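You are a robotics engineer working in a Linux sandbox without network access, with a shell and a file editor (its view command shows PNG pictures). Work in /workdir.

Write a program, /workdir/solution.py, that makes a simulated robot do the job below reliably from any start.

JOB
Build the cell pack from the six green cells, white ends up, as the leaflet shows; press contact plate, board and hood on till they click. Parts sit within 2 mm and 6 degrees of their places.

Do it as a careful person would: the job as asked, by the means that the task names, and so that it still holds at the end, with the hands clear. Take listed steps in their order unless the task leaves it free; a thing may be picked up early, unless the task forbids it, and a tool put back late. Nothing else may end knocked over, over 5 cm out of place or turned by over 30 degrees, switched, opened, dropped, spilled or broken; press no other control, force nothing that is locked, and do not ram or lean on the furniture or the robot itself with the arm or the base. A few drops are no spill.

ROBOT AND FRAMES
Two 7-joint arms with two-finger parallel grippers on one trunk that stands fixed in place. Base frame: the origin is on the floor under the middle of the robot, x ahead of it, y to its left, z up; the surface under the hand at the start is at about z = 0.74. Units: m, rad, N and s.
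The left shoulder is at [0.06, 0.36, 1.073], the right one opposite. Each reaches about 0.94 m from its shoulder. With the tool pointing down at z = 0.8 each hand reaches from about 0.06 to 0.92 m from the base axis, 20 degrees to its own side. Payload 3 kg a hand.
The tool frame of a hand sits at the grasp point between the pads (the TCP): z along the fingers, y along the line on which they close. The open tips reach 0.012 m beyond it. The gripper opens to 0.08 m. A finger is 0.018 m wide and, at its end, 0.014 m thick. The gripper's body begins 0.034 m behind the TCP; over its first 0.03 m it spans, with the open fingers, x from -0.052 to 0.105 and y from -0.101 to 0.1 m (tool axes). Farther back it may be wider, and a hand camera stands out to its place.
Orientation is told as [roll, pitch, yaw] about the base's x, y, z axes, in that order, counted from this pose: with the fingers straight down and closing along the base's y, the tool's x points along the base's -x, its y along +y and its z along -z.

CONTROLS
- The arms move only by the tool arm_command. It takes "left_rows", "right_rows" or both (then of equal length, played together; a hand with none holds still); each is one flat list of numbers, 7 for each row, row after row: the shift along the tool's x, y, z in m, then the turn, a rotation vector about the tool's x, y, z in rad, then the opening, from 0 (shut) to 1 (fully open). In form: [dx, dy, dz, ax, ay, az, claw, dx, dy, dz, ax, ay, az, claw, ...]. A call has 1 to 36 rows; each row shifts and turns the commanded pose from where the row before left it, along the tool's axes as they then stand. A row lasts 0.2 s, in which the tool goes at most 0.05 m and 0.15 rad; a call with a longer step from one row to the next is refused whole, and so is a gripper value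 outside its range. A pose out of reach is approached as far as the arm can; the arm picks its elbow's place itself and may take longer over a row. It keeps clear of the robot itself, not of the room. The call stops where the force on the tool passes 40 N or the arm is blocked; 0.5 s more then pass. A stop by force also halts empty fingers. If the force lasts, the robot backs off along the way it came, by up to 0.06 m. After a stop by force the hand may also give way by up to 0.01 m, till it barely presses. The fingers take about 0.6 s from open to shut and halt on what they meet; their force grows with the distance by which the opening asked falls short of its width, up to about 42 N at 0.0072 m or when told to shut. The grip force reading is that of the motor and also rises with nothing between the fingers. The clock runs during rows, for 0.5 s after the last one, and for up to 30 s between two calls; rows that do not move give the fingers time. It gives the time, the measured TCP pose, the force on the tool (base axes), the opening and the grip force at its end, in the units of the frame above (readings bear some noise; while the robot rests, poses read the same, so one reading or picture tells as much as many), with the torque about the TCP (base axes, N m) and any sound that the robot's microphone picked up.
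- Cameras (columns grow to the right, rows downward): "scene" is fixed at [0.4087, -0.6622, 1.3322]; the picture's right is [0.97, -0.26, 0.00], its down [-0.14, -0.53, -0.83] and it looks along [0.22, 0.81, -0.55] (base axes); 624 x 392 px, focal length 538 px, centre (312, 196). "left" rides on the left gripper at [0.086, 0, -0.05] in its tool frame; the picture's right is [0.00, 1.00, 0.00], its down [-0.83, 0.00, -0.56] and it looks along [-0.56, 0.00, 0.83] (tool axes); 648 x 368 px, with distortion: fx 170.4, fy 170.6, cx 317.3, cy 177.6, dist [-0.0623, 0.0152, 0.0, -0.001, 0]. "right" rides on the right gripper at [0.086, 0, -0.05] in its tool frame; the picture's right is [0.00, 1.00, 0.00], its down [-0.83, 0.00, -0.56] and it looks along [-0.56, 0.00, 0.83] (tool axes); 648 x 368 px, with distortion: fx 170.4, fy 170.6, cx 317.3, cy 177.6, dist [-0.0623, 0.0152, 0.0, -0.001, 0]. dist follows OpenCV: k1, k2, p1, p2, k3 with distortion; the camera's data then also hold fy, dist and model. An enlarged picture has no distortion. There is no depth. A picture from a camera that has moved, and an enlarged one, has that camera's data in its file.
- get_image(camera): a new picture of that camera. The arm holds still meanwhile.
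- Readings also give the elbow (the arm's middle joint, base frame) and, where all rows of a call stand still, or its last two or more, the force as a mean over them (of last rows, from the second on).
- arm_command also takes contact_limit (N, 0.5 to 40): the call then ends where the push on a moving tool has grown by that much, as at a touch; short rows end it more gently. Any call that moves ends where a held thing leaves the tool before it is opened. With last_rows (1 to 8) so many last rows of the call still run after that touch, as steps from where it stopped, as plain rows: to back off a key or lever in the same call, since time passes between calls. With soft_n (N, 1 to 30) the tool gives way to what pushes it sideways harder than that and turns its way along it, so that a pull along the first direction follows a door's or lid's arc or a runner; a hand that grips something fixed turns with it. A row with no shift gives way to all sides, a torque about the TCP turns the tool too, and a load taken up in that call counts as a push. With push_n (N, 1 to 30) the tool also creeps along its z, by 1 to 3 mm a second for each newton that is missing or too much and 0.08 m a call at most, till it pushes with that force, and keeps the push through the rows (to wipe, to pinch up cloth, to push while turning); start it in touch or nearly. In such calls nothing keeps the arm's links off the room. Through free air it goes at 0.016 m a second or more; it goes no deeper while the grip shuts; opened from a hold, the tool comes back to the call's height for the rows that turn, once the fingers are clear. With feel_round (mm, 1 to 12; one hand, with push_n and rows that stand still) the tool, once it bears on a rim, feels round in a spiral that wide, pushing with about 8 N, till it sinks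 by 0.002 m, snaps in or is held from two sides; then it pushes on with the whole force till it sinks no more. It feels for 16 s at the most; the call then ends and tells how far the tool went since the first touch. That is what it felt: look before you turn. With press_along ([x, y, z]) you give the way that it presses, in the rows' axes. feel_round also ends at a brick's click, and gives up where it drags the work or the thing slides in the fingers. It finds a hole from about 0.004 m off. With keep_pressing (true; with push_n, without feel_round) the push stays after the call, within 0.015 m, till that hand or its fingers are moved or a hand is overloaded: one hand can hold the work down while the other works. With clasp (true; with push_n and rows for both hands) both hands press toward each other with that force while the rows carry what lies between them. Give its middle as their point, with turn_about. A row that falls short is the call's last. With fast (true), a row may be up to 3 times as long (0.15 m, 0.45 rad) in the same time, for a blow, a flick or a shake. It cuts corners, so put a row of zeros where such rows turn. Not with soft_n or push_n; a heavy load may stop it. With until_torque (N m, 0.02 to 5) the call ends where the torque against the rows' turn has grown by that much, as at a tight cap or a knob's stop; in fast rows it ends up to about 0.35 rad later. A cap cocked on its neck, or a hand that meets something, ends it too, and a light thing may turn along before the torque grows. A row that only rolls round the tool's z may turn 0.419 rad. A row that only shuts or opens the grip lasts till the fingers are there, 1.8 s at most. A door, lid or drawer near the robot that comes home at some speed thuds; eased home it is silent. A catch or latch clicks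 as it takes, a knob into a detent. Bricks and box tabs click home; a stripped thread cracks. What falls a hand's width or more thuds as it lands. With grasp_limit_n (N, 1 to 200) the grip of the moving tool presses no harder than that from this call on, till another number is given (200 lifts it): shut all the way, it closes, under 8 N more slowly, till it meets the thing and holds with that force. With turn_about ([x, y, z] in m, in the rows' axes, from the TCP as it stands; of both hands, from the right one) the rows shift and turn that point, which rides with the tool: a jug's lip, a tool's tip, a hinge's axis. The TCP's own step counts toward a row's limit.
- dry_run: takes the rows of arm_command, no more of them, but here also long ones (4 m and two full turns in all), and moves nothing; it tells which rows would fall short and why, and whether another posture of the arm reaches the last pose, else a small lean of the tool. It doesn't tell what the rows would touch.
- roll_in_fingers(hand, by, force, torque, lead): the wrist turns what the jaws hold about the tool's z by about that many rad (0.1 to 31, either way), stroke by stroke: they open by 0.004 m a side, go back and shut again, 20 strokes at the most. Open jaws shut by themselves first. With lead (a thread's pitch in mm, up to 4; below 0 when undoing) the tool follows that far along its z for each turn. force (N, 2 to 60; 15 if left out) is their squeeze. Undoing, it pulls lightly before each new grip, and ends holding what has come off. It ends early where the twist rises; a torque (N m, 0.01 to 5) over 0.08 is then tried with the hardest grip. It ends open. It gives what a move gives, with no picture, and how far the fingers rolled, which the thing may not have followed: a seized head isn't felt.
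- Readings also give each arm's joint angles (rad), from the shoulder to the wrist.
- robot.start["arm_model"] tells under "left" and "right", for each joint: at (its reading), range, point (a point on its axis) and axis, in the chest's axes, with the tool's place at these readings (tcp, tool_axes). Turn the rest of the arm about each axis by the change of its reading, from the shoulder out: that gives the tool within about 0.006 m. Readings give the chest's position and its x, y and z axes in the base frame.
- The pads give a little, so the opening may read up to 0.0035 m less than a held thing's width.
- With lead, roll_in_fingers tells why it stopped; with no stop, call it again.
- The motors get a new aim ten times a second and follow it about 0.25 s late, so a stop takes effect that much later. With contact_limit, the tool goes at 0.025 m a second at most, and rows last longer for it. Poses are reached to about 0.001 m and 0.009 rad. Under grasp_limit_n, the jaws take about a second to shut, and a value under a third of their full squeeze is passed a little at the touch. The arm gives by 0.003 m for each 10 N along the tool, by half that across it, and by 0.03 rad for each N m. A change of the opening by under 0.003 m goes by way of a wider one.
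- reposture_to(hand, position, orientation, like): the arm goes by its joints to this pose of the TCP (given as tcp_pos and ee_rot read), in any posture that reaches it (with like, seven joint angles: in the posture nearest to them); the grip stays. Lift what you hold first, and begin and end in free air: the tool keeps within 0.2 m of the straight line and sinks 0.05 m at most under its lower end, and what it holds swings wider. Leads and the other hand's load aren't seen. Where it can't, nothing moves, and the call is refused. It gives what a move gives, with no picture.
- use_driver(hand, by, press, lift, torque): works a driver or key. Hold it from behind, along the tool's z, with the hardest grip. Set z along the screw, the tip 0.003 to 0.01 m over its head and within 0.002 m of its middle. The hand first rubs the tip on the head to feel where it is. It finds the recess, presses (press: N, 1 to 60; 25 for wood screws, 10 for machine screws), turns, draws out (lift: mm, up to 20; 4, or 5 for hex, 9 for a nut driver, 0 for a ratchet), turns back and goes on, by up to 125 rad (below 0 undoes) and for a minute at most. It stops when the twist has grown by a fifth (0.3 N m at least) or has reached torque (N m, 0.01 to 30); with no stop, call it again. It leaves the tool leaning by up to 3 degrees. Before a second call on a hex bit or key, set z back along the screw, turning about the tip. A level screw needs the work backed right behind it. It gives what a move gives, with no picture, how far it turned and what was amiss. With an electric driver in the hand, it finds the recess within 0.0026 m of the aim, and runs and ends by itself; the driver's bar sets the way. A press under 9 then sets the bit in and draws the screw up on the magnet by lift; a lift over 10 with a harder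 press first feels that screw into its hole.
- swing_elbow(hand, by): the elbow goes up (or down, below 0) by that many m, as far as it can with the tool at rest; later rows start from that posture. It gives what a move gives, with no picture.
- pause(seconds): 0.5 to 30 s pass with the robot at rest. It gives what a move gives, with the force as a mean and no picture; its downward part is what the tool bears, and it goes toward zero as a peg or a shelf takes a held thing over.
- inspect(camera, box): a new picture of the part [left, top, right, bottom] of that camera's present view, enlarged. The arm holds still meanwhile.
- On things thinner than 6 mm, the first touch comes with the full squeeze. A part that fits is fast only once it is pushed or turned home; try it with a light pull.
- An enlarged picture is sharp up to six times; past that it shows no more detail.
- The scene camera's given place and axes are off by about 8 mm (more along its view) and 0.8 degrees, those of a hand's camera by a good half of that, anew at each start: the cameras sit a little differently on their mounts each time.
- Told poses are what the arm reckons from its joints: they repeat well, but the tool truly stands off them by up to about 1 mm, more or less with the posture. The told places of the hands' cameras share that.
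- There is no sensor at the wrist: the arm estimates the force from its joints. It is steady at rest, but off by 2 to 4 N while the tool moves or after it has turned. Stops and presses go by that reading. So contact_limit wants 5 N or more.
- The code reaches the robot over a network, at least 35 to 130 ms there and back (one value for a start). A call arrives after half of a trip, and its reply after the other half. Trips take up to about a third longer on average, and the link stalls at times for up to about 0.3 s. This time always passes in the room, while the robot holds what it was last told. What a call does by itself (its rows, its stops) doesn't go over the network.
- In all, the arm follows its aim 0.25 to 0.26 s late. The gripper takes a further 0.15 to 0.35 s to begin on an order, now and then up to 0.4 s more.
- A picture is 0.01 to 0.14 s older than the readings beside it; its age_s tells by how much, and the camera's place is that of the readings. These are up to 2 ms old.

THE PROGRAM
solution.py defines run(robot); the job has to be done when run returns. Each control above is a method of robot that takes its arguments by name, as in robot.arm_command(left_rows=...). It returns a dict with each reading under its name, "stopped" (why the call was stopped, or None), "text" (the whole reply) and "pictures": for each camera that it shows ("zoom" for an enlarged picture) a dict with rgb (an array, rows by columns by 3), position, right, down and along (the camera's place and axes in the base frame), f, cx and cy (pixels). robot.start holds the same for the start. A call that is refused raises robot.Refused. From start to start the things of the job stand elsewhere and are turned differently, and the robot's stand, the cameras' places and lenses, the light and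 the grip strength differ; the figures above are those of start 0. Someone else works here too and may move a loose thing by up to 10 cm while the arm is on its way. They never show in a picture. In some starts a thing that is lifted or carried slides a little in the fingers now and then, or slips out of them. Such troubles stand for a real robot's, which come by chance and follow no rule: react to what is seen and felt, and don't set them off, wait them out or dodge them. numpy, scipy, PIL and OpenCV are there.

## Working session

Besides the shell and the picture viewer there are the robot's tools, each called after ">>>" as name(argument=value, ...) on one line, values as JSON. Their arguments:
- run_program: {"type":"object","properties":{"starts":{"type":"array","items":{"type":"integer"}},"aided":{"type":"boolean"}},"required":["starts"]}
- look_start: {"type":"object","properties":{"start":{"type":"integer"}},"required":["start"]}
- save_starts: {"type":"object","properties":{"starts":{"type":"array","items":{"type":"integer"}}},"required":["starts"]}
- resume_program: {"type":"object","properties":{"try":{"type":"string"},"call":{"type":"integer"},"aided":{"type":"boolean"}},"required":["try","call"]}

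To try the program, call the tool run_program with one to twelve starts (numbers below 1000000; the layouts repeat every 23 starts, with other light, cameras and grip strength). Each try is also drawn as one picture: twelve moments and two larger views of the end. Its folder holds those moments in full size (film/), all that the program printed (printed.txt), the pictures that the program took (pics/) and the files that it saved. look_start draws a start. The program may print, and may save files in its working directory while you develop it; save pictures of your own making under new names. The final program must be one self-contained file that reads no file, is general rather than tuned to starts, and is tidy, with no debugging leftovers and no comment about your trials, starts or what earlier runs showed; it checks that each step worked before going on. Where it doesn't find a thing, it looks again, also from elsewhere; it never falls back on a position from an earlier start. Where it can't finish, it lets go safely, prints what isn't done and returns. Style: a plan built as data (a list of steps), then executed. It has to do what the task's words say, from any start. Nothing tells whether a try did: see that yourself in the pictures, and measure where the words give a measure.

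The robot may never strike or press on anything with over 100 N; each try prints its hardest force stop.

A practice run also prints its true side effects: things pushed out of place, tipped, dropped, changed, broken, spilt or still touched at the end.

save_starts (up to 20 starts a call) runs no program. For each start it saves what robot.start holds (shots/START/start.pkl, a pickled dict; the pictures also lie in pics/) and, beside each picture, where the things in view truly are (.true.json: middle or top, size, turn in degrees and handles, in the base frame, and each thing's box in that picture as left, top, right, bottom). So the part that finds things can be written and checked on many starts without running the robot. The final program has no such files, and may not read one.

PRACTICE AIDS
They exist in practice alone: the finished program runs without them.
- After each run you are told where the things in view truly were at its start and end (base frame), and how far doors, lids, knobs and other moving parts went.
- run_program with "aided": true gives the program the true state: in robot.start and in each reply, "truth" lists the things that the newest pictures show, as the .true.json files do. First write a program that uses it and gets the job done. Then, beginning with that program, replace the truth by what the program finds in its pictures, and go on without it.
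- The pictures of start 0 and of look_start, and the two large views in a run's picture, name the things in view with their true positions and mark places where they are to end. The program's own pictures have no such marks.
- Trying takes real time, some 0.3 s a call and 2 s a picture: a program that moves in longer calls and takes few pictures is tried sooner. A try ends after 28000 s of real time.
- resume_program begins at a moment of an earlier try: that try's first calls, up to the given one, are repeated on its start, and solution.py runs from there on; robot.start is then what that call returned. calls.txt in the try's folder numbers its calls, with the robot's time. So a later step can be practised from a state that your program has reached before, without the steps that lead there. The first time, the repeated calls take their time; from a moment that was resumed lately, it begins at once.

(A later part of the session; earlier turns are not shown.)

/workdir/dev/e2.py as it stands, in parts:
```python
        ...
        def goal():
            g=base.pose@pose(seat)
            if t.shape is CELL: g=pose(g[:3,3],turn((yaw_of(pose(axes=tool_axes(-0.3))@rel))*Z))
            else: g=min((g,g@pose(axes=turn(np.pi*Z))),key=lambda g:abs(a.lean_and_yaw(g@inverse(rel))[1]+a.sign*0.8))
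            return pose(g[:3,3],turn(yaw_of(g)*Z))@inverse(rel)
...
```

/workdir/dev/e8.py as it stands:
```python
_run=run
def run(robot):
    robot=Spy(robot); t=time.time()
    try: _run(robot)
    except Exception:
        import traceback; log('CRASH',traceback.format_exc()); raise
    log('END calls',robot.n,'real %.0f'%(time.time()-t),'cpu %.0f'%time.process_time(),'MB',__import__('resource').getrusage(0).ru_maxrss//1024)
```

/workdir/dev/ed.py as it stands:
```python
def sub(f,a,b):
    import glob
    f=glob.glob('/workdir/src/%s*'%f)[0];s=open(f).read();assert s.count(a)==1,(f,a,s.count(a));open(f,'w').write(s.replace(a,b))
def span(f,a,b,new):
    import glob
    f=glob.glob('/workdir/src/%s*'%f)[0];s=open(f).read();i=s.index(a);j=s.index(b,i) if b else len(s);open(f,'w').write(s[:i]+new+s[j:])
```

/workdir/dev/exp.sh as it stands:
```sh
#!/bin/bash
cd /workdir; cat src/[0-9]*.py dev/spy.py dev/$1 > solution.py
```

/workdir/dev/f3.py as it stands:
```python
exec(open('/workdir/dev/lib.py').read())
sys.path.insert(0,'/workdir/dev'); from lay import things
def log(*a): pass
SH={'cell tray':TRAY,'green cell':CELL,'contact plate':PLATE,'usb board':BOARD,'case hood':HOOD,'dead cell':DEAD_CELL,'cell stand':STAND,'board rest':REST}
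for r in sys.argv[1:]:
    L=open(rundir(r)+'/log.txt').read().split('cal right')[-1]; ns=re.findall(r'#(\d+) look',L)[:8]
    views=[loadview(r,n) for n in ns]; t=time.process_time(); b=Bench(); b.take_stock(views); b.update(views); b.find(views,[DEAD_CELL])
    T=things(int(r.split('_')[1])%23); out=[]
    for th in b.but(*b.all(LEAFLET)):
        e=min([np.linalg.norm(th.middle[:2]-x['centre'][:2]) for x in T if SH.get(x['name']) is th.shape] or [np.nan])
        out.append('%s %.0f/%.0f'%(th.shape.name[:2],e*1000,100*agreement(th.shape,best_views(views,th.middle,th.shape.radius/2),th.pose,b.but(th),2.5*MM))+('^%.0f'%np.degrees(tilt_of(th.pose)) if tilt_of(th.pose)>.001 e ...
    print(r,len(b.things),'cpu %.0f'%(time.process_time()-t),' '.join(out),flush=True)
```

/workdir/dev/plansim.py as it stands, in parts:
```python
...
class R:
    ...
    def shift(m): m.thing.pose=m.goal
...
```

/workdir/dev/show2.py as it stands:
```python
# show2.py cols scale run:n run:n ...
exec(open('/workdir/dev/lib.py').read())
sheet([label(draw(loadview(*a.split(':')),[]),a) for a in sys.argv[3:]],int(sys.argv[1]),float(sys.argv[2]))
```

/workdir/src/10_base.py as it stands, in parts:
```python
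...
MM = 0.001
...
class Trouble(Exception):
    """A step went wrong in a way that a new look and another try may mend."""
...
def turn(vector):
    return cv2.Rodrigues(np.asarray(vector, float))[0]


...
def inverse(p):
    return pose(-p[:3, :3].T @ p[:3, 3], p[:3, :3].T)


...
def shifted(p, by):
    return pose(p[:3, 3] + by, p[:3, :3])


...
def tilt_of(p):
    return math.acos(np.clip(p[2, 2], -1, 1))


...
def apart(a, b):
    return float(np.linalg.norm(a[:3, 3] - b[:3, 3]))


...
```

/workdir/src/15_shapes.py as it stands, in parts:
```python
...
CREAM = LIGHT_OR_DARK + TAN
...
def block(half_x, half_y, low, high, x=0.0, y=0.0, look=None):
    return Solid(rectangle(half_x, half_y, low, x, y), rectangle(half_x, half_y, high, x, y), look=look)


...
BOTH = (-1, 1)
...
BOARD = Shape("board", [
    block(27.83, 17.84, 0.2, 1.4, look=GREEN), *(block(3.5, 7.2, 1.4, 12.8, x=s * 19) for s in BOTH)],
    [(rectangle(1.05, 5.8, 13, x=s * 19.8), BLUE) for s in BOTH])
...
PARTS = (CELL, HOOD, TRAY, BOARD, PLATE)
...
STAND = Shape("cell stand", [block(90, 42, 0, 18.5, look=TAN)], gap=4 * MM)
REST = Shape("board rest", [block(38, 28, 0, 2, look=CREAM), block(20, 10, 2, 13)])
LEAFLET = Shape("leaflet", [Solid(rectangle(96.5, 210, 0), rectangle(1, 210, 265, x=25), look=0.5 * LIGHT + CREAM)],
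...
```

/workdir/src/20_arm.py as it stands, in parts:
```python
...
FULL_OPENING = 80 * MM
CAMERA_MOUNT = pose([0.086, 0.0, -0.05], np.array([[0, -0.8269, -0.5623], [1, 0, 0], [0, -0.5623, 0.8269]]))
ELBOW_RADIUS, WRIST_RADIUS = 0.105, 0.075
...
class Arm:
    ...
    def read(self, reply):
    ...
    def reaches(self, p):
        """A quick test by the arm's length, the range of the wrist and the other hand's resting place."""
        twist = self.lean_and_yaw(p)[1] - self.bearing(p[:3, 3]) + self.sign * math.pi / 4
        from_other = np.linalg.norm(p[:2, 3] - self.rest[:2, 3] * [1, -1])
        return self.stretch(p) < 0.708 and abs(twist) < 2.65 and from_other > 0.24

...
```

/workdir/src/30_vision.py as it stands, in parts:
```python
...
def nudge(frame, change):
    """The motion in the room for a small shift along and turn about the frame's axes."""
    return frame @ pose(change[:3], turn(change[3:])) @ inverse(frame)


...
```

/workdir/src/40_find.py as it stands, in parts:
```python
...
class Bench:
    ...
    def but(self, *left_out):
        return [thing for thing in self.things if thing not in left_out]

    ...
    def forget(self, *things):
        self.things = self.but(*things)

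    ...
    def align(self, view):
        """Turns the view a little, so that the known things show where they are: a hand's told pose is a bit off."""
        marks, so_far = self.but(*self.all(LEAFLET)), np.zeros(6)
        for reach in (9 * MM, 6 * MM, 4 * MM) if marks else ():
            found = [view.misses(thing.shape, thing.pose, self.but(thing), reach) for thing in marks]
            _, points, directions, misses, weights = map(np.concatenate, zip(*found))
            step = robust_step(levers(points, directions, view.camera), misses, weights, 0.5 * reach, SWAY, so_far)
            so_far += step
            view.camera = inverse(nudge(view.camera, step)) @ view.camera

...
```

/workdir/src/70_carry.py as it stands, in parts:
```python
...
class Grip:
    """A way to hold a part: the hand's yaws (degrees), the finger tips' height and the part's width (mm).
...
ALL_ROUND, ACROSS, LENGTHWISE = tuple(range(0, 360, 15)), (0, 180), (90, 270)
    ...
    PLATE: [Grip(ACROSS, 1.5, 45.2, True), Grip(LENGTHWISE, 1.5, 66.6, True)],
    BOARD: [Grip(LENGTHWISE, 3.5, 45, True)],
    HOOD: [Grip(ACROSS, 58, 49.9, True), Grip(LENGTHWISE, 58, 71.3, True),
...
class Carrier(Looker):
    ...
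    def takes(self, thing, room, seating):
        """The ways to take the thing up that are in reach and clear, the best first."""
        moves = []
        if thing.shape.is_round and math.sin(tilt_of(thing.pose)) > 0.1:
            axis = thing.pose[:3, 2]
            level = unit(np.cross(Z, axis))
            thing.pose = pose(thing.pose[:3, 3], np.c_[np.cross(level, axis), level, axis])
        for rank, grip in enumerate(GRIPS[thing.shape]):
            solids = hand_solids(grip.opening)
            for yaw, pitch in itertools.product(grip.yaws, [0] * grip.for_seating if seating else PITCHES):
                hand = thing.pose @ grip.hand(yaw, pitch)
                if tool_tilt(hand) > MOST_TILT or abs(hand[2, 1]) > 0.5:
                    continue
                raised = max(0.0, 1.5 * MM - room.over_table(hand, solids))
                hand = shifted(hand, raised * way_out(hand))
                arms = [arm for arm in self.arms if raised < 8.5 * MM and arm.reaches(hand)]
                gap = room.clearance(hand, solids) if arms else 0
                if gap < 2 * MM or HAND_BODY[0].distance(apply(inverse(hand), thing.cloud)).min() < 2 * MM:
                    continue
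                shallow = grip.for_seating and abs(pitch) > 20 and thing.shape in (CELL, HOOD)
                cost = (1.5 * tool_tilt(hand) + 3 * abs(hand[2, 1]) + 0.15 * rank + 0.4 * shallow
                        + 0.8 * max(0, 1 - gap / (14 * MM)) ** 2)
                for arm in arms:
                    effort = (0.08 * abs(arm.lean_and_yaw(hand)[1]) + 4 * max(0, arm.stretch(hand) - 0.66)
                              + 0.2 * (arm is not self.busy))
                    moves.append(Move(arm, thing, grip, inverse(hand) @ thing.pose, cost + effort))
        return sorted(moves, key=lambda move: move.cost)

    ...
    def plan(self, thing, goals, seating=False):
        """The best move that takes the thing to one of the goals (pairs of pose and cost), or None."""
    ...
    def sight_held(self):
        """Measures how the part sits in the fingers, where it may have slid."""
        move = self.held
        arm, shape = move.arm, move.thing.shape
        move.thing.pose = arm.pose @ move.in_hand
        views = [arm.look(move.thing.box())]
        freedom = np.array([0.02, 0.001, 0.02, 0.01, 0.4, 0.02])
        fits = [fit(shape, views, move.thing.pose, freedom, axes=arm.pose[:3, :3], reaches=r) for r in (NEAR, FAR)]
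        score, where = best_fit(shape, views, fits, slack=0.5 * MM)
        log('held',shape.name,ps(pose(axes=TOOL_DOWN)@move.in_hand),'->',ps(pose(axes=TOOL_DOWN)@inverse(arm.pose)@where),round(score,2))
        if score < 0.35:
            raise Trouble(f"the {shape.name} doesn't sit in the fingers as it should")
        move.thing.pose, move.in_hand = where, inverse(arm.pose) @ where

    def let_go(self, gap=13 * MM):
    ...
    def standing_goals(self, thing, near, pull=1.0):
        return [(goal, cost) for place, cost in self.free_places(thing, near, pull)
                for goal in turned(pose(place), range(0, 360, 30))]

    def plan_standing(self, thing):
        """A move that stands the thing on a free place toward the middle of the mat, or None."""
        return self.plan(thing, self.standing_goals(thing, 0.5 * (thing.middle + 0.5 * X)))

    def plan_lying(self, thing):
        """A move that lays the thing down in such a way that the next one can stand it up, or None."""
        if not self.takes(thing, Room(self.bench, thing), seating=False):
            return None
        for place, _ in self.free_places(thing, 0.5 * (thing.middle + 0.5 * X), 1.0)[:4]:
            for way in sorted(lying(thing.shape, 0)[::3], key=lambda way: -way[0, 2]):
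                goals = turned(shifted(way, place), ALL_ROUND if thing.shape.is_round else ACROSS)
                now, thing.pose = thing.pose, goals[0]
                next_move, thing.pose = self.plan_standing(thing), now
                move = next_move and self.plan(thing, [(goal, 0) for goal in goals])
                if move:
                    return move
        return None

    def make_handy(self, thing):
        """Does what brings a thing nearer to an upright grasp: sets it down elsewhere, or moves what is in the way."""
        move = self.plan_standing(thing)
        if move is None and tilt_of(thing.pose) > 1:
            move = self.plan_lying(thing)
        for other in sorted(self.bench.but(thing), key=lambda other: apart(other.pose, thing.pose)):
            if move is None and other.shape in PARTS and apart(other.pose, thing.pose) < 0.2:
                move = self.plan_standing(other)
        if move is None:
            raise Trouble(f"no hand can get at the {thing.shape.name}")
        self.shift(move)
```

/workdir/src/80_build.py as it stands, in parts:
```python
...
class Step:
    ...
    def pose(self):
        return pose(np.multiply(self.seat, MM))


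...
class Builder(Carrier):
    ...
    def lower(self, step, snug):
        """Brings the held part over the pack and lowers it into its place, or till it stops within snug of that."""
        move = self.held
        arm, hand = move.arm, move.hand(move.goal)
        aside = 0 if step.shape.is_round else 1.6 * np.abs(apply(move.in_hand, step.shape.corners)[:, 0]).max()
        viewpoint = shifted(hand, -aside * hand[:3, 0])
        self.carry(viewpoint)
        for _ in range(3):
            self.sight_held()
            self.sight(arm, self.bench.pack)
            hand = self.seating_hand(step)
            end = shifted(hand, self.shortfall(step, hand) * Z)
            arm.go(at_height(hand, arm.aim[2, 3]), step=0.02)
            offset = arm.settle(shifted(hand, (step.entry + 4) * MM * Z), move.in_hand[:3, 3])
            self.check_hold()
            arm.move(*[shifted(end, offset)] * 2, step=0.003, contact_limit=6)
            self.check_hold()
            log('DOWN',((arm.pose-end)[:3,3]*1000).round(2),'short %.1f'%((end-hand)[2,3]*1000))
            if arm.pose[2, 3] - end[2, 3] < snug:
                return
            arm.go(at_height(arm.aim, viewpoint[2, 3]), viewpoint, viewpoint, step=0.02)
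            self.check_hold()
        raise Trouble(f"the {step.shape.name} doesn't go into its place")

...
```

>>> run_program(starts=[1,5,8,11,12,13,14,21])

```text
start 1: the program ran to its end; ended at 600 s after 385 calls; force stops 0; side effects: none; picture: runs/018_start1/film.png
truly, at the start (base frame, m): cell tray middle [0.73, 0.058, 0.772], turned -50.0 degrees; green cell middle [0.839, 0.284, 0.773], turned 79.0 degrees; green cell middle [0.82, 0.383, 0.773], turned -156.0 degrees; green cell middle [0.839, 0.161, 0.773], turned 147.0 degrees; green cell middle [0.694, 0.376, 0.773], turned 133.0 degrees; green cell middle [0.636, 0.108, 0.773], turned -126.0 degrees; green cell middle [0.658, 0.186, 0.773], turned 137.0 degrees; contact plate middle [0.549, -0.021, 0.746], turned 57.0 degrees; usb board middle [0.756, -0.092, 0.749], turned -18.0 degrees; case hood middle [0.725, -0.197, 0.78], turned 64.0 degrees; dead cell middle [0.736, 0.322, 0.778], turned -90.0 degrees; board rest middle [0.815, -0.097, 0.747], turned -74.0 degrees; cell stand middle [0.76, 0.25, 0.749], turned -90.0 degrees; dead cell middle [0.784, 0.226, 0.778], turned -90.0 degrees
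truly, at the end (base frame, m): cell tray middle [0.444, 0.016, 0.772], turned -90.0 degrees; green cell middle [0.433, 0.038, 0.779], turned 79.0 degrees; green cell middle [0.433, 0.017, 0.779], turned -157.0 degrees; green cell middle [0.433, -0.005, 0.779], turned 147.0 degrees; green cell middle [0.455, -0.005, 0.779], turned 132.0 degrees; green cell middle [0.455, 0.037, 0.779], turned -126.0 degrees; green cell middle [0.455, 0.016, 0.779], turned 137.0 degrees; contact plate middle [0.444, 0.016, 0.81], turned -90.0 degrees; usb board middle [0.444, 0.016, 0.82], turned -90.0 degrees; case hood middle [0.444, 0.016, 0.786], turned 90.0 degrees; dead cell middle [0.736, 0.322, 0.778], turned -90.0 degrees; battery cover middle [0.75, -0.436, 0.755], turned -90.0 degrees; cell stand middle [0.76, 0.25, 0.749], turned -90.0 degrees
put cell 1 into the tray: a cell nearby seems to have moved
put cell 3 into the tray: a cell nearby seems to have moved
The cell pack is built.

start 5: the program ran to its end; ended at 514 s after 334 calls; force stops 0; side effects: none; picture: runs/018_start5/film.png
truly, at the start (base frame, m): cell tray middle [0.692, 0.094, 0.772], turned -84.0 degrees; green cell middle [0.539, 0.323, 0.773], turned 35.0 degrees; green cell middle [0.848, 0.352, 0.773], turned -88.0 degrees; green cell middle [0.903, 0.288, 0.773], turned 162.0 degrees; green cell middle [0.585, 0.32, 0.773], turned 15.0 degrees; green cell middle [0.618, 0.108, 0.773], turned -127.0 degrees; green cell middle [0.495, 0.201, 0.773], turned -116.0 degrees; contact plate middle [0.589, -0.157, 0.746], turned -162.0 degrees; usb board middle [0.554, -0.011, 0.746], turned 43.0 degrees; case hood middle [0.677, -0.046, 0.78], turned -95.0 degrees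; dead cell middle [0.686, 0.372, 0.778], turned -90.0 degrees; cell stand middle [0.71, 0.3, 0.749], turned -90.0 degrees; dead cell middle [0.734, 0.276, 0.778], turned -90.0 degrees; board rest middle [0.76, -0.025, 0.747], turned -90.0 degrees; leaflet middle [0.908, -0.008, 0.873], turned -92.0 degrees; battery cover middle [0.7, -0.386, 0.755], turned -90.0 degrees
truly, at the end (base frame, m): cell tray middle [0.43, -0.006, 0.772], turned -91.0 degrees; green cell middle [0.441, -0.028, 0.779], turned 33.0 degrees; green cell middle [0.42, -0.006, 0.779], turned -88.0 degrees; green cell middle [0.419, -0.027, 0.779], turned 164.0 degrees; green cell middle [0.42, 0.015, 0.779], turned 14.0 degrees; green cell middle [0.441, -0.007, 0.779], turned -129.0 degrees; green cell middle [0.441, 0.015, 0.779], turned -117.0 degrees; contact plate middle [0.43, -0.006, 0.81], turned -91.0 degrees; usb board middle [0.43, -0.006, 0.82], turned 88.0 degrees; case hood middle [0.43, -0.006, 0.786], turned -91.0 degrees; dead cell middle [0.686, 0.372, 0.778], turned -90.0 degrees; battery cover middle [0.7, -0.386, 0.755], turned -90.0 degrees; cell stand middle [0.71, 0.3, 0.749], turned -90.0 degrees; dead cell middle [0.734, 0.276, 0.778], turned -90.0 degrees; circuit board middle [0.7, -0.47, 0.755], turned -90.0 degrees; wide parts rest middle [0.7, -0.47, 0.746], turned -90.0 degrees
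The cell pack is built.

start 8: the program ran to its end; ended at 1346 s after 986 calls; force stops 0; side effects: none; picture: runs/018_start8/film.png
truly, at the start (base frame, m): cell tray middle [0.678, 0.008, 0.772], turned 116.0 degrees; green cell middle [0.621, 0.113, 0.773], turned -61.0 degrees; green cell middle [0.621, 0.236, 0.773], turned -33.0 degrees; green cell middle [0.784, 0.037, 0.773], turned 4.0 degrees; green cell middle [0.674, 0.164, 0.773], turned -164.0 degrees; green cell middle [0.81, 0.382, 0.773], turned -127.0 degrees; green cell middle [0.849, 0.311, 0.773], turned 122.0 degrees; contact plate middle [0.844, -0.213, 0.746], turned -62.0 degrees; usb board middle [0.739, -0.08, 0.749], turned 90.0 degrees; case hood middle [0.729, -0.248, 0.78], turned 163.0 degrees; board rest middle [0.728, -0.137, 0.747], turned -97.0 degrees; dead cell middle [0.736, 0.322, 0.778], turned -90.0 degrees; dead cell middle [0.784, 0.226, 0.778], turned -90.0 degrees; cell stand middle [0.76, 0.25, 0.749], turned -90.0 degrees; battery cover middle [0.75, -0.436, 0.755], turned -90.0 degrees; leaflet middle [0.979, 0.06, 0.873], turned -90.0 degrees
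truly, at the end (base frame, m): cell tray middle [0.481, -0.001, 0.772], turned 90.0 degrees; green cell middle [0.492, 0.021, 0.779], turned -59.0 degrees; green cell middle [0.492, -0.022, 0.779], turned -34.0 degrees; green cell middle [0.47, 0.021, 0.779], turned 3.0 degrees; green cell middle [0.492, 0.0, 0.779], turned -165.0 degrees; green cell middle [0.47, -0.022, 0.779], turned -122.0 degrees; green cell middle [0.47, 0.0, 0.779], turned 123.0 degrees; contact plate middle [0.481, -0.001, 0.81], turned 90.0 degrees; usb board middle [0.739, -0.08, 0.749], turned 90.0 degrees; case hood middle [0.499, -0.201, 0.78], turned 150.0 degrees; dead cell middle [0.736, 0.322, 0.778], turned -90.0 degrees; battery cover middle [0.75, -0.436, 0.755], turned -90.0 degrees; cell stand middle [0.76, 0.25, 0.749], turned -90.0 degrees
put cell 5 into the tray: the left hand stopped: the held thing left the tool
put cell 6 into the tray: the left hand stopped: the held thing left the tool
press the board on: the board can't be taken up upright
press the board on: the board can't be taken up upright
press the board on: the board can't be taken up upright
press the board on: the board can't be taken up upright
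press the board on: the board can't be taken up upright
press the board on: the board can't be taken up upright
press the board on: the hood doesn't sit in the fingers as it should
Not done: press the board on
Not done: press the hood on

start 11: the program ran to its end; ended at 612 s after 442 calls; force stops 0; side effects: none; picture: runs/018_start11/film.png
truly, at the start (base frame, m): cell tray middle [0.485, 0.147, 0.772], turned 41.0 degrees; green cell middle [0.666, 0.033, 0.773], turned -151.0 degrees; green cell middle [0.782, 0.11, 0.773], turned -169.0 degrees; green cell middle [0.555, 0.245, 0.773], turned -174.0 degrees; green cell middle [0.737, 0.017, 0.773], turned -18.0 degrees; green cell middle [0.783, 0.325, 0.773], turned 24.0 degrees; green cell middle [0.547, 0.047, 0.773], turned -56.0 degrees; contact plate middle [0.643, -0.048, 0.746], turned -107.0 degrees; usb board middle [0.781, -0.129, 0.754], turned -180.0 degrees; case hood middle [0.642, -0.231, 0.78], turned -167.0 degrees; dead cell middle [0.686, 0.322, 0.778], turned -90.0 degrees; dead cell middle [0.734, 0.226, 0.778], turned -90.0 degrees; cell stand middle [0.71, 0.25, 0.749], turned -90.0 degrees; board rest middle [0.751, -0.108, 0.746], turned -90.0 degrees; battery cover middle [0.7, -0.436, 0.755], turned -90.0 degrees; leaflet middle [0.929, 0.06, 0.873], turned -90.0 degrees
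truly, at the end (base frame, m): cell tray middle [0.431, -0.033, 0.772], turned 89.0 degrees; green cell middle [0.441, -0.034, 0.779], turned -147.0 degrees; green cell middle [0.42, -0.033, 0.779], turned -169.0 degrees; green cell middle [0.441, -0.055, 0.779], turned -174.0 degrees; green cell middle [0.42, -0.011, 0.779], turned -18.0 degrees; green cell middle [0.42, -0.054, 0.779], turned 24.0 degrees; green cell middle [0.441, -0.012, 0.779], turned -57.0 degrees; contact plate middle [0.431, -0.033, 0.81], turned -91.0 degrees; usb board middle [0.781, -0.129, 0.754], turned -180.0 degrees; case hood middle [0.608, -0.02, 0.78], turned -180.0 degrees; dead cell middle [0.686, 0.322, 0.778], turned -90.0 degrees; battery cover middle [0.7, -0.436, 0.755], turned -90.0 degrees; cell stand middle [0.71, 0.25, 0.749], turned -90.0 degrees; dead cell middle [0.734, 0.226, 0.778], turned -90.0 degrees; wide parts rest middle [0.7, -0.52, 0.746], turned -90.0 degrees; circuit board middle [0.7, -0.52, 0.755], turned -90.0 degrees
press the board on: a board nearby seems to have moved
press the board on: the board can't be taken up upright
press the board on: no hand can get at the board
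press the board on: no hand can get at the board
press the board on: no hand can get at the board
press the board on: no hand can get at the board
press the board on: no hand can get at the board
Not done: press the board on
Not done: press the hood on

start 12: the program ran to its end; ended at 525 s after 331 calls; force stops 0; side effects: none; picture: runs/018_start12/film.png
truly, at the start (base frame, m): cell tray middle [0.767, 0.07, 0.772], turned -81.0 degrees; green cell middle [0.705, 0.483, 0.773], turned -165.0 degrees; green cell middle [0.685, 0.144, 0.773], turned 104.0 degrees; green cell middle [0.599, 0.062, 0.773], turned 61.0 degrees; green cell middle [0.853, 0.477, 0.773], turned -149.0 degrees; green cell middle [0.64, 0.01, 0.773], turned 37.0 degrees; green cell middle [0.568, 0.247, 0.773], turned -177.0 degrees; contact plate middle [0.671, 0.07, 0.746], turned -12.0 degrees; usb board middle [0.616, -0.111, 0.746], turned -44.0 degrees; case hood middle [0.63, -0.194, 0.78], turned -166.0 degrees; dead cell middle [0.686, 0.372, 0.778], turned -90.0 degrees; board rest middle [0.76, -0.025, 0.747], turned -90.0 degrees; cell stand middle [0.71, 0.3, 0.749], turned -90.0 degrees; battery cover middle [0.7, -0.386, 0.755], turned -90.0 degrees; dead cell middle [0.734, 0.276, 0.778], turned -90.0 degrees; wide parts rest middle [0.7, -0.47, 0.746], turned -90.0 degrees
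truly, at the end (base frame, m): cell tray middle [0.467, -0.007, 0.772], turned -93.0 degrees; green cell middle [0.456, -0.006, 0.779], turned 132.0 degrees; green cell middle [0.476, -0.029, 0.779], turned 101.0 degrees; green cell middle [0.479, 0.014, 0.779], turned 57.0 degrees; green cell middle [0.455, -0.027, 0.779], turned -148.0 degrees; green cell middle [0.477, -0.007, 0.779], turned 33.0 degrees; green cell middle [0.457, 0.015, 0.779], turned -180.0 degrees; contact plate middle [0.467, -0.007, 0.81], turned -93.0 degrees; usb board middle [0.467, -0.007, 0.82], turned -93.0 degrees; case hood middle [0.467, -0.007, 0.786], turned -93.0 degrees; dead cell middle [0.686, 0.372, 0.778], turned -90.0 degrees; battery cover middle [0.7, -0.386, 0.755], turned -90.0 degrees; cell stand middle [0.71, 0.3, 0.749], turned -90.0 degrees; dead cell middle [0.734, 0.276, 0.778], turned -90.0 degrees; circuit board middle [0.7, -0.47, 0.755], turned -90.0 degrees; wide parts rest middle [0.7, -0.47, 0.746], turned -90.0 degrees
The cell pack is built.

start 13: the program ran to its end; ended at 623 s after 395 calls; force stops 0; side effects: none; picture: runs/018_start13/film.png
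truly, at the start (base frame, m): cell tray middle [0.676, -0.169, 0.772], turned -85.0 degrees; green cell middle [0.641, 0.059, 0.773], turned 84.0 degrees; green cell middle [0.696, 0.195, 0.773], turned -15.0 degrees; green cell middle [0.738, 0.175, 0.773], turned 16.0 degrees; green cell middle [0.616, 0.411, 0.773], turned -2.0 degrees; green cell middle [0.762, 0.538, 0.773], turned -69.0 degrees; green cell middle [0.51, 0.227, 0.773], turned -102.0 degrees; contact plate middle [0.611, 0.152, 0.746], turned 123.0 degrees; usb board middle [0.661, -0.016, 0.746], turned 146.0 degrees; case hood middle [0.754, -0.082, 0.78], turned -178.0 degrees; battery cover middle [0.7, -0.336, 0.755], turned -90.0 degrees; dead cell middle [0.686, 0.422, 0.778], turned -90.0 degrees; circuit board middle [0.7, -0.42, 0.755], turned -90.0 degrees; wide parts rest middle [0.7, -0.42, 0.746], turned -90.0 degrees; dead cell middle [0.734, 0.326, 0.778], turned -90.0 degrees; cell stand middle [0.71, 0.35, 0.749], turned -90.0 degrees
truly, at the end (base frame, m): cell tray middle [0.47, 0.0, 0.772], turned -90.0 degrees; green cell middle [0.48, 0.021, 0.779], turned 77.0 degrees; green cell middle [0.48, -0.022, 0.779], turned -16.0 degrees; green cell middle [0.459, 0.021, 0.779], turned 13.0 degrees; green cell middle [0.459, 0.0, 0.779], turned -3.0 degrees; green cell middle [0.459, -0.022, 0.779], turned -144.0 degrees; green cell middle [0.48, 0.0, 0.779], turned -102.0 degrees; contact plate middle [0.47, 0.0, 0.81], turned 90.0 degrees; usb board middle [0.47, 0.0, 0.82], turned 90.0 degrees; case hood middle [0.47, 0.0, 0.786], turned -90.0 degrees; dead cell middle [0.686, 0.422, 0.778], turned -90.0 degrees; battery cover middle [0.7, -0.336, 0.755], turned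 -90.0 degrees; circuit board middle [0.7, -0.42, 0.755], turned -90.0 degrees; cell stand middle [0.71, 0.35, 0.749], turned -90.0 degrees; wide parts rest middle [0.7, -0.42, 0.746], turned -90.0 degrees; dead cell middle [0.734, 0.326, 0.778], turned -90.0 degrees
put cell 1 into the tray: the right hand stopped: the held thing left the tool
put cell 2 into the tray: a cell nearby seems to have moved
put cell 4 into the tray: the left hand stopped: the held thing left the tool
The cell pack is built.

start 14: the program ran to its end; ended at 644 s after 411 calls; force stops 0; side effects: none; picture: runs/018_start14/film.png
truly, at the start (base frame, m): cell tray middle [0.575, 0.1, 0.772], turned 18.0 degrees; green cell middle [0.534, 0.329, 0.773], turned 70.0 degrees; green cell middle [0.689, 0.179, 0.773], turned 112.0 degrees; green cell middle [0.77, 0.099, 0.773], turned -125.0 degrees; green cell middle [0.682, 0.466, 0.773], turned 33.0 degrees; green cell middle [0.538, 0.394, 0.773], turned 63.0 degrees; green cell middle [0.718, 0.125, 0.773], turned 48.0 degrees; contact plate middle [0.582, 0.219, 0.746], turned 104.0 degrees; usb board middle [0.551, 0.184, 0.755], turned -114.0 degrees; case hood middle [0.716, -0.15, 0.78], turned -71.0 degrees; dead cell middle [0.686, 0.372, 0.778], turned -90.0 degrees; cell stand middle [0.71, 0.3, 0.749], turned -90.0 degrees; dead cell middle [0.734, 0.276, 0.778], turned -90.0 degrees; board rest middle [0.76, -0.025, 0.747], turned -90.0 degrees
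truly, at the end (base frame, m): cell tray middle [0.49, 0.008, 0.772], turned 91.0 degrees; green cell middle [0.479, 0.029, 0.779], turned 71.0 degrees; green cell middle [0.501, 0.008, 0.779], turned 113.0 degrees; green cell middle [0.502, -0.013, 0.779], turned -124.0 degrees; green cell middle [0.479, 0.008, 0.779], turned -10.0 degrees; green cell middle [0.48, -0.013, 0.779], turned -9.0 degrees; green cell middle [0.501, 0.03, 0.779], turned 49.0 degrees; contact plate middle [0.49, 0.008, 0.81], turned 91.0 degrees; usb board middle [0.49, 0.008, 0.82], turned -89.0 degrees; case hood middle [0.49, 0.008, 0.786], turned 91.0 degrees; dead cell middle [0.686, 0.372, 0.778], turned -90.0 degrees; battery cover middle [0.7, -0.386, 0.755], turned -90.0 degrees; cell stand middle [0.71, 0.3, 0.749], turned -90.0 degrees; dead cell middle [0.734, 0.276, 0.778], turned -90.0 degrees; circuit board middle [0.7, -0.47, 0.755], turned -90.0 degrees; wide parts rest middle [0.7, -0.47, 0.746], turned -90.0 degrees
put cell 5 into the tray: the left hand stopped: the held thing left the tool
put cell 6 into the tray: a contact plate nearby seems to have moved
The cell pack is built.

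start 21: the program ran to its end; ended at 733 s after 493 calls; force stops 0; side effects: none; picture: runs/018_start21/film.png
truly, at the start (base frame, m): cell tray middle [0.569, -0.011, 0.772], turned 102.0 degrees; green cell middle [0.485, 0.058, 0.773], turned 140.0 degrees; green cell middle [0.74, 0.102, 0.773], turned 5.0 degrees; green cell middle [0.591, 0.09, 0.773], turned 34.0 degrees; green cell middle [0.719, 0.429, 0.773], turned 81.0 degrees; green cell middle [0.746, 0.39, 0.773], turned 134.0 degrees; green cell middle [0.799, 0.34, 0.773], turned 111.0 degrees; contact plate middle [0.653, 0.031, 0.746], turned 178.0 degrees; usb board middle [0.776, 0.025, 0.746], turned 24.0 degrees; case hood middle [0.84, -0.21, 0.78], turned -8.0 degrees; dead cell middle [0.686, 0.322, 0.778], turned -90.0 degrees; board rest middle [0.76, -0.075, 0.747], turned -90.0 degrees; cell stand middle [0.71, 0.25, 0.749], turned -90.0 degrees; dead cell middle [0.734, 0.226, 0.778], turned -90.0 degrees
truly, at the end (base frame, m): cell tray middle [0.426, -0.076, 0.772], turned 90.0 degrees; green cell middle [0.437, -0.055, 0.779], turned 140.0 degrees; green cell middle [0.437, -0.097, 0.779], turned 8.0 degrees; green cell middle [0.437, -0.076, 0.779], turned 34.0 degrees; green cell middle [0.416, -0.098, 0.779], turned 79.0 degrees; green cell middle [0.416, -0.076, 0.779], turned 149.0 degrees; green cell middle [0.416, -0.055, 0.779], turned 111.0 degrees; contact plate middle [0.426, -0.076, 0.81], turned -90.0 degrees; usb board middle [0.426, -0.076, 0.82], turned 90.0 degrees; case hood middle [0.426, -0.076, 0.786], turned 90.0 degrees; dead cell middle [0.686, 0.322, 0.778], turned -90.0 degrees; battery cover middle [0.7, -0.436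, 0.755], turned -90.0 degrees; cell stand middle [0.71, 0.25, 0.749], turned -90.0 degrees; dead cell middle [0.734, 0.226, 0.778], turned -90.0 degrees; wide parts rest middle [0.7, -0.52, 0.746], turned -90.0 degrees; circuit board middle [0.7, -0.52, 0.755], turned -90.0 degrees
stand the tray where both hands reach it: the right hand stopped: the held thing left the tool
put cell 6 into the tray: the right hand stopped: the held thing left the tool
put cell 6 into the tray: the right hand stopped: the held thing left the tool
press the board on: the board doesn't sit in the fingers as it should
The cell pack is built.
```

```bash
cd /workdir && cat > /tmp/p9.py <<'EOF'
exec(open('/workdir/dev/ed.py').read())
sub('40','view.camera = inverse(nudge(view.camera, step)) @ view.camera','view.camera = view.camera @ pose(axes=turn(-step[3:]))')
sub('20','np.array([[0, -0.8269, -0.5623], [1, 0, 0], [0, -0.5623, 0.8269]]))','turn(-0.5972 * Y) @ turn(math.pi / 2 * Z))')
EOF
python3 /tmp/p9.py; python3 -c "
exec(open('/workdir/dev/lib.py').read()); print(CAMERA_MOUNT[:3,:3].ravel())"; export OMP_NUM_THREADS=1; python3 dev/f3.py 17_1 17_8 17_11 16_2 & python3 dev/f3.py 17_14 16_3 16_7; wait; tail -qn1 runs/018*/log.txt | tr '\n' ';'; echo;  grep -h groove runs/018*/log.txt | sort | sed -n '1,4p' | tr '\n' ' '; grep -h groove runs/018*/log.txt | sort -k3 | tail -n5| tr '\n' ' '; echo; for s in 8 11; do grep -A8 'board on 0' runs/018_start$s/log.txt | grep 'look\|exam'; done; grep -B3 "TROUBLE.*sit in" runs/018_start{8,21}/log.txt -h | cut -c1-150
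```

```text
[ 0.     -0.8269 -0.5623  1.      0.      0.      0.     -0.5623  0.8269]
17_1 15 cpu 7 ce 1/94 ce 1/95 ce 2/87 ce 1/88 ce 2/82 ce 1/88 de 2/89 de 1/86 ce 1/98 ho 2/81 tr 2/100 bo 1/89 co 1/98 bo 1/97
17_14 15 cpu 10 ce 1/96 ce 1/93 ce 1/93 ce 1/91 ce 1/87 ce 1/89 de 1/89 de 1/87 ce 1/99 ho 66/98 tr 1/100 co 1/100 bo 2/98 bo 0/78^15
17_8 15 cpu 7 ce 1/94 ce 1/93 ce 1/94 ce 1/91 ce 1/90 ce 0/90 de 1/88 de 1/88 ce 1/97 ho 2/83 tr 1/100 bo 2/81 co 2/92 bo 2/97
16_3 15 cpu 7 ce 1/94 ce 1/94 ce 1/94 ce 1/94 ce 1/93 ce 2/89 de 1/88 de 1/89 ce nan/98 ho 1/87 tr 1/100 bo 2/91^14 co 1/95 bo 2/98
17_11 15 cpu 9 ce 1/96 ce 1/94 ce 1/92 ce 2/92 ce 1/93 ce 1/85 de 2/90 de 1/87 ce 1/99 ho 1/92 tr 1/100 co 1/98 bo 2/96 bo 1/74^15
16_7 15 cpu 7 ce 2/89 ce 1/95 ce 1/95 ce 2/88 ce 2/90 ce 2/83 de 1/86 de 1/90 ce 1/99 ho 1/86 tr 1/100 bo 0/93^3 co 1/96 bo nan/99
16_2 15 cpu 6 ce 1/98 ce 0/98 ce 1/92 ce 1/96 ce 1/91 ce 1/88 de 1/90 de 1/87 ce 1/99 ho 1/92 tr 1/98 bo 1/99 co 1/95 bo 3/97
END calls 385 real 748 cpu 92 MB 332;END calls 442 real 763 cpu 85 MB 333;END calls 331 real 676 cpu 86 MB 331;END calls 395 real 747 cpu 90 MB 335;END calls 411 real 789 cpu 103 MB 331;END calls 493 real 856 cpu 102 MB 334;END calls 334 real 634 cpu 83 MB 333;END calls 986 real 1429 cpu 111 MB 330;
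groove 0.17 0.59 groove 0.44 0.01 groove 0.44 0.01 groove 0.44 0.01 groove 0.63 0.02 groove 0.48 0.03 groove 0.48 0.04 groove 0.52 0.04 groove 0.17 0.59 
  #343 look f=925
  #345 look f=730
examine board [738.1 -80.9 740.0] yaw 92.5 tilt 0.0 -> [739.7 -80.7 742.3] yaw 89.6 tilt 5.0 0.96
  #347 look f=484
  #237 look f=885
  #239 look f=859
examine board [780.0 -127.9 745.3] yaw 1.1 tilt 15.2 -> [779.3 -128.5 747.5] yaw 0.4 tilt 15.6 0.96
  #978 1334.6 r n6 [ 619.6 -121.3  821.8] [-0.002, 0.003, -0.525] E [ 275 -263 1299] F [-0.7, 2.1, 1.1] w 0.0497 24.4  
  #979 look f=324
held hood [-0.0 -0.0 -69.3] yaw -179.7 tilt 0.2 -> [-0.4 0.0 -70.1] yaw 179.9 tilt 0.1 0.31
TROUBLE the hood doesn't sit in the fingers as it should
--
  #411 609.3 l n11 [645.5  20.7 776.8] [0.002, -0.702, -1.043] E [ 361  346 1199] F [0.6, -0.6, 0.3] w 0.0437 30.2  
  #412 look f=579
held board [-15.3 -0.0 -18.5] yaw 89.8 tilt 40.0 -> [-14.8 -0.0 -18.4] yaw 89.9 tilt 40.0 0.33
TROUBLE the board doesn't sit in the fingers as it should
```

```bash
cd /workdir && grep -h '^held' runs/01[68]*/log.txt | awk '{n=$2; s=$NF; c[n]++; t[n]+=s; if(!(n in m)||s<m[n])m[n]=s} END{for(n in c)print n,c[n],t[n]/c[n],m[n]}'; python3 dev/show2.py 3 0.7 18_8:343 18_8:345 18_8:979 18_11:237 18_11:239 18_21:412
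```

```text
board 15 0.626667 0.33
cell 89 0.698315 0.42
hood 49 0.938367 0.31
contact 12 0.935833 0.82
tray 12 0.7375 0.64
```

View /workdir/dev/v.png

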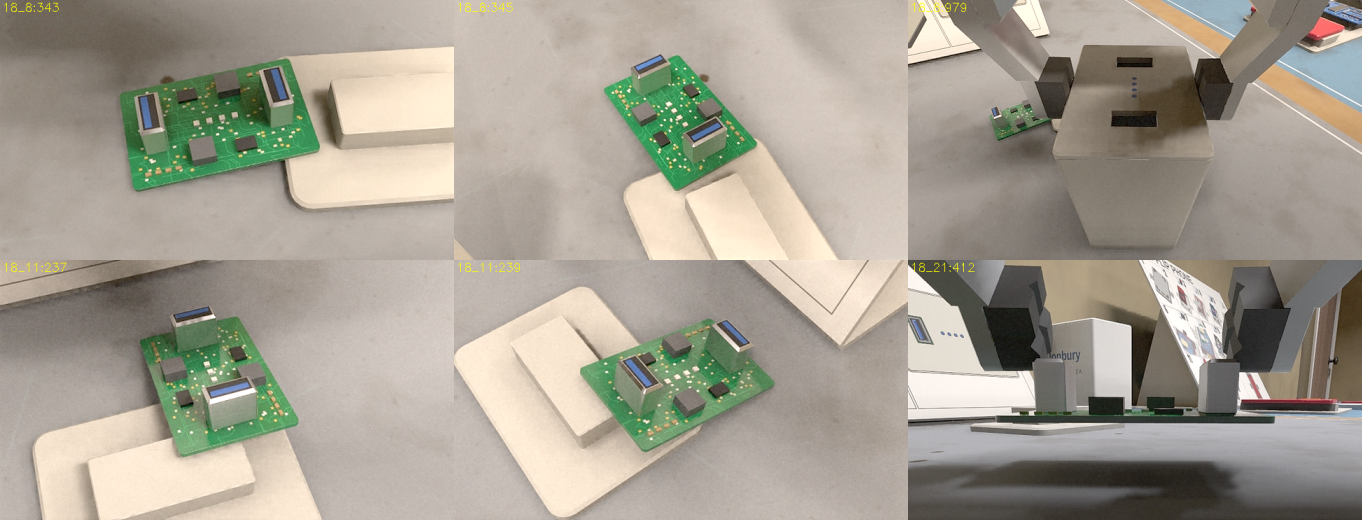

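```bash
cd /workdir && cat > /tmp/p10.py <<'EOF'
exec(open('/workdir/dev/ed.py').read())
sub('70','''    BOARD: [Grip(LENGTHWISE, 3.5, 45, True)],''','''    BOARD: [Grip(LENGTHWISE, 3.5, 45, True), *(Grip(ACROSS, 5.5, 14.4, frame=pose(s * 21 * MM * X)) for s in BOTH)],''')
sub('15','block(38, 28, 0, 2, look=CREAM), block(20, 10, 2, 13)','block(38, 28, 0, 3, look=CREAM), block(20, 10, 3, 13)')
sub('70','''        if score < 0.35:
            raise Trouble(f"the {shape.name} doesn't sit in the fingers as it should")
        move.thing.pose, move.in_hand = where, inverse(arm.pose) @ where
''','''        if score > 0.25:
            move.thing.pose, move.in_hand = where, inverse(arm.pose) @ where
        return move.thing.pose is where
''')
sub('70','''where it may have slid."""''','''where it may have slid. Tells whether it could be made out."""''')
sub('80','''            self.sight_held()
''','''            if not self.sight_held():
                raise Trouble(f"the {step.shape.name} doesn't sit in the fingers as it should")
''')
span('70','    def make_handy',None,'''    def plan_handy(self, thing):
        """A move that brings the thing nearer to an upright grasp, or None."""
        return self.plan_standing(thing) or (self.plan_lying(thing) if tilt_of(thing.pose) > 1 else None)

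    def plan_clearing(self, thing):
        """A move that takes away the part that is in the way of this thing, or None."""
        everything = self.bench.things
        for other in self.bench.but(thing):
            if other.shape in PARTS and apart(other.pose, thing.pose) < 0.18:
                self.bench.forget(other)
                helps, self.bench.things = self.plan_handy(thing), everything
                goals = [goal for goal in self.standing_goals(other, 0.5 * X) if apart(goal[0], thing.pose) > 0.18]
                move = helps and self.plan(other, goals)
                if move:
                    return move
        return None

    def make_handy(self, thing):
        move = self.plan_handy(thing) or self.plan_clearing(thing)
        if move is None:
            raise Trouble(f"no hand can get at the {thing.shape.name}")
        self.shift(move)
''')
EOF
python3 /tmp/p10.py; export OMP_NUM_THREADS=1; (timeout 280 python3 dev/plansim.py board 46 & (timeout 280 python3 -u dev/plansim.py up 2) > /tmp/o2; wait; cat /tmp/o2); dev/exp.sh e8.py; grep -h -B14 'TROUBLE the board doesn' runs/018_start21/log.txt | grep plan;  grep -h '^plan' runs/018_start{12,13,14,21}/log.txt | awk '$NF<8' | cut -c1-160
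```

```text
board {0: 15, 1: 31} 2.4 s each
0 5 -1 115 [487.4 -80.2 804.7] yaw 180.0 tilt 180.0 gap 13 pack
1 3 -1 77 [449.1 -7.3 804.7] yaw 180.0 tilt 180.0 gap 18 pack
up {-1: 2} 122.3 s each
plan board left 3.5 45 from [776.4 24.6 763.9] yaw -65.6 tilt 40.0 to [645.4 19.7 763.9] yaw -60.0 tilt 40.0 cost 1.62 gap 5.7
plan board right 3.5 45 from [615.7 -110.6 758.1] yaw 45.5 tilt 24.0 to [647.0 -9.3 758.1] yaw 90.0 tilt 24.0 cost 0.91 gap 6.7
plan board left 3.5 45 from [660.7 -14.8 758.1] yaw 56.4 tilt 50.0 to [630.2 58.9 758.1] yaw 60.0 tilt 50.0 cost 1.76 gap 4.7
plan board left 3.5 45 from [548.9 184.2 763.4] yaw -22.7 tilt 10.0 to [467.3 188.4 757.1] yaw -30.0 tilt 12.0 cost 1.09 gap 5.8
plan board left 3.5 45 from [776.4 24.6 763.9] yaw -65.6 tilt 40.0 to [645.4 19.7 763.9] yaw -60.0 tilt 40.0 cost 1.62 gap 5.7
```

```bash
cd /workdir && cat > /tmp/p11.py <<'EOF'
exec(open('/workdir/dev/ed.py').read())
sub('70','if raised < 8.5 * MM and arm.reaches(hand)]','if raised < min(8.5 * MM, 0.3 * thing.shape.height) and arm.reaches(hand)]')
sub('70','''self.plan(thing, [(goal, 0) for goal in goals])''','''self.plan(thing, [(shifted(goal, k * 7 * MM * Z), k) for goal in goals for k in (0, 1)])''')
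EOF
python3 /tmp/p11.py; export OMP_NUM_THREADS=1; (timeout 100 python3 dev/plansim.py board 23 & (timeout 100 python3 -u dev/plansim.py up 3) > /tmp/o2; wait; cat /tmp/o2); dev/exp.sh e8.py
```

```text
board {0: 6, 1: 17} 2.1 s each
up {2: 3} 6.2 s each
```

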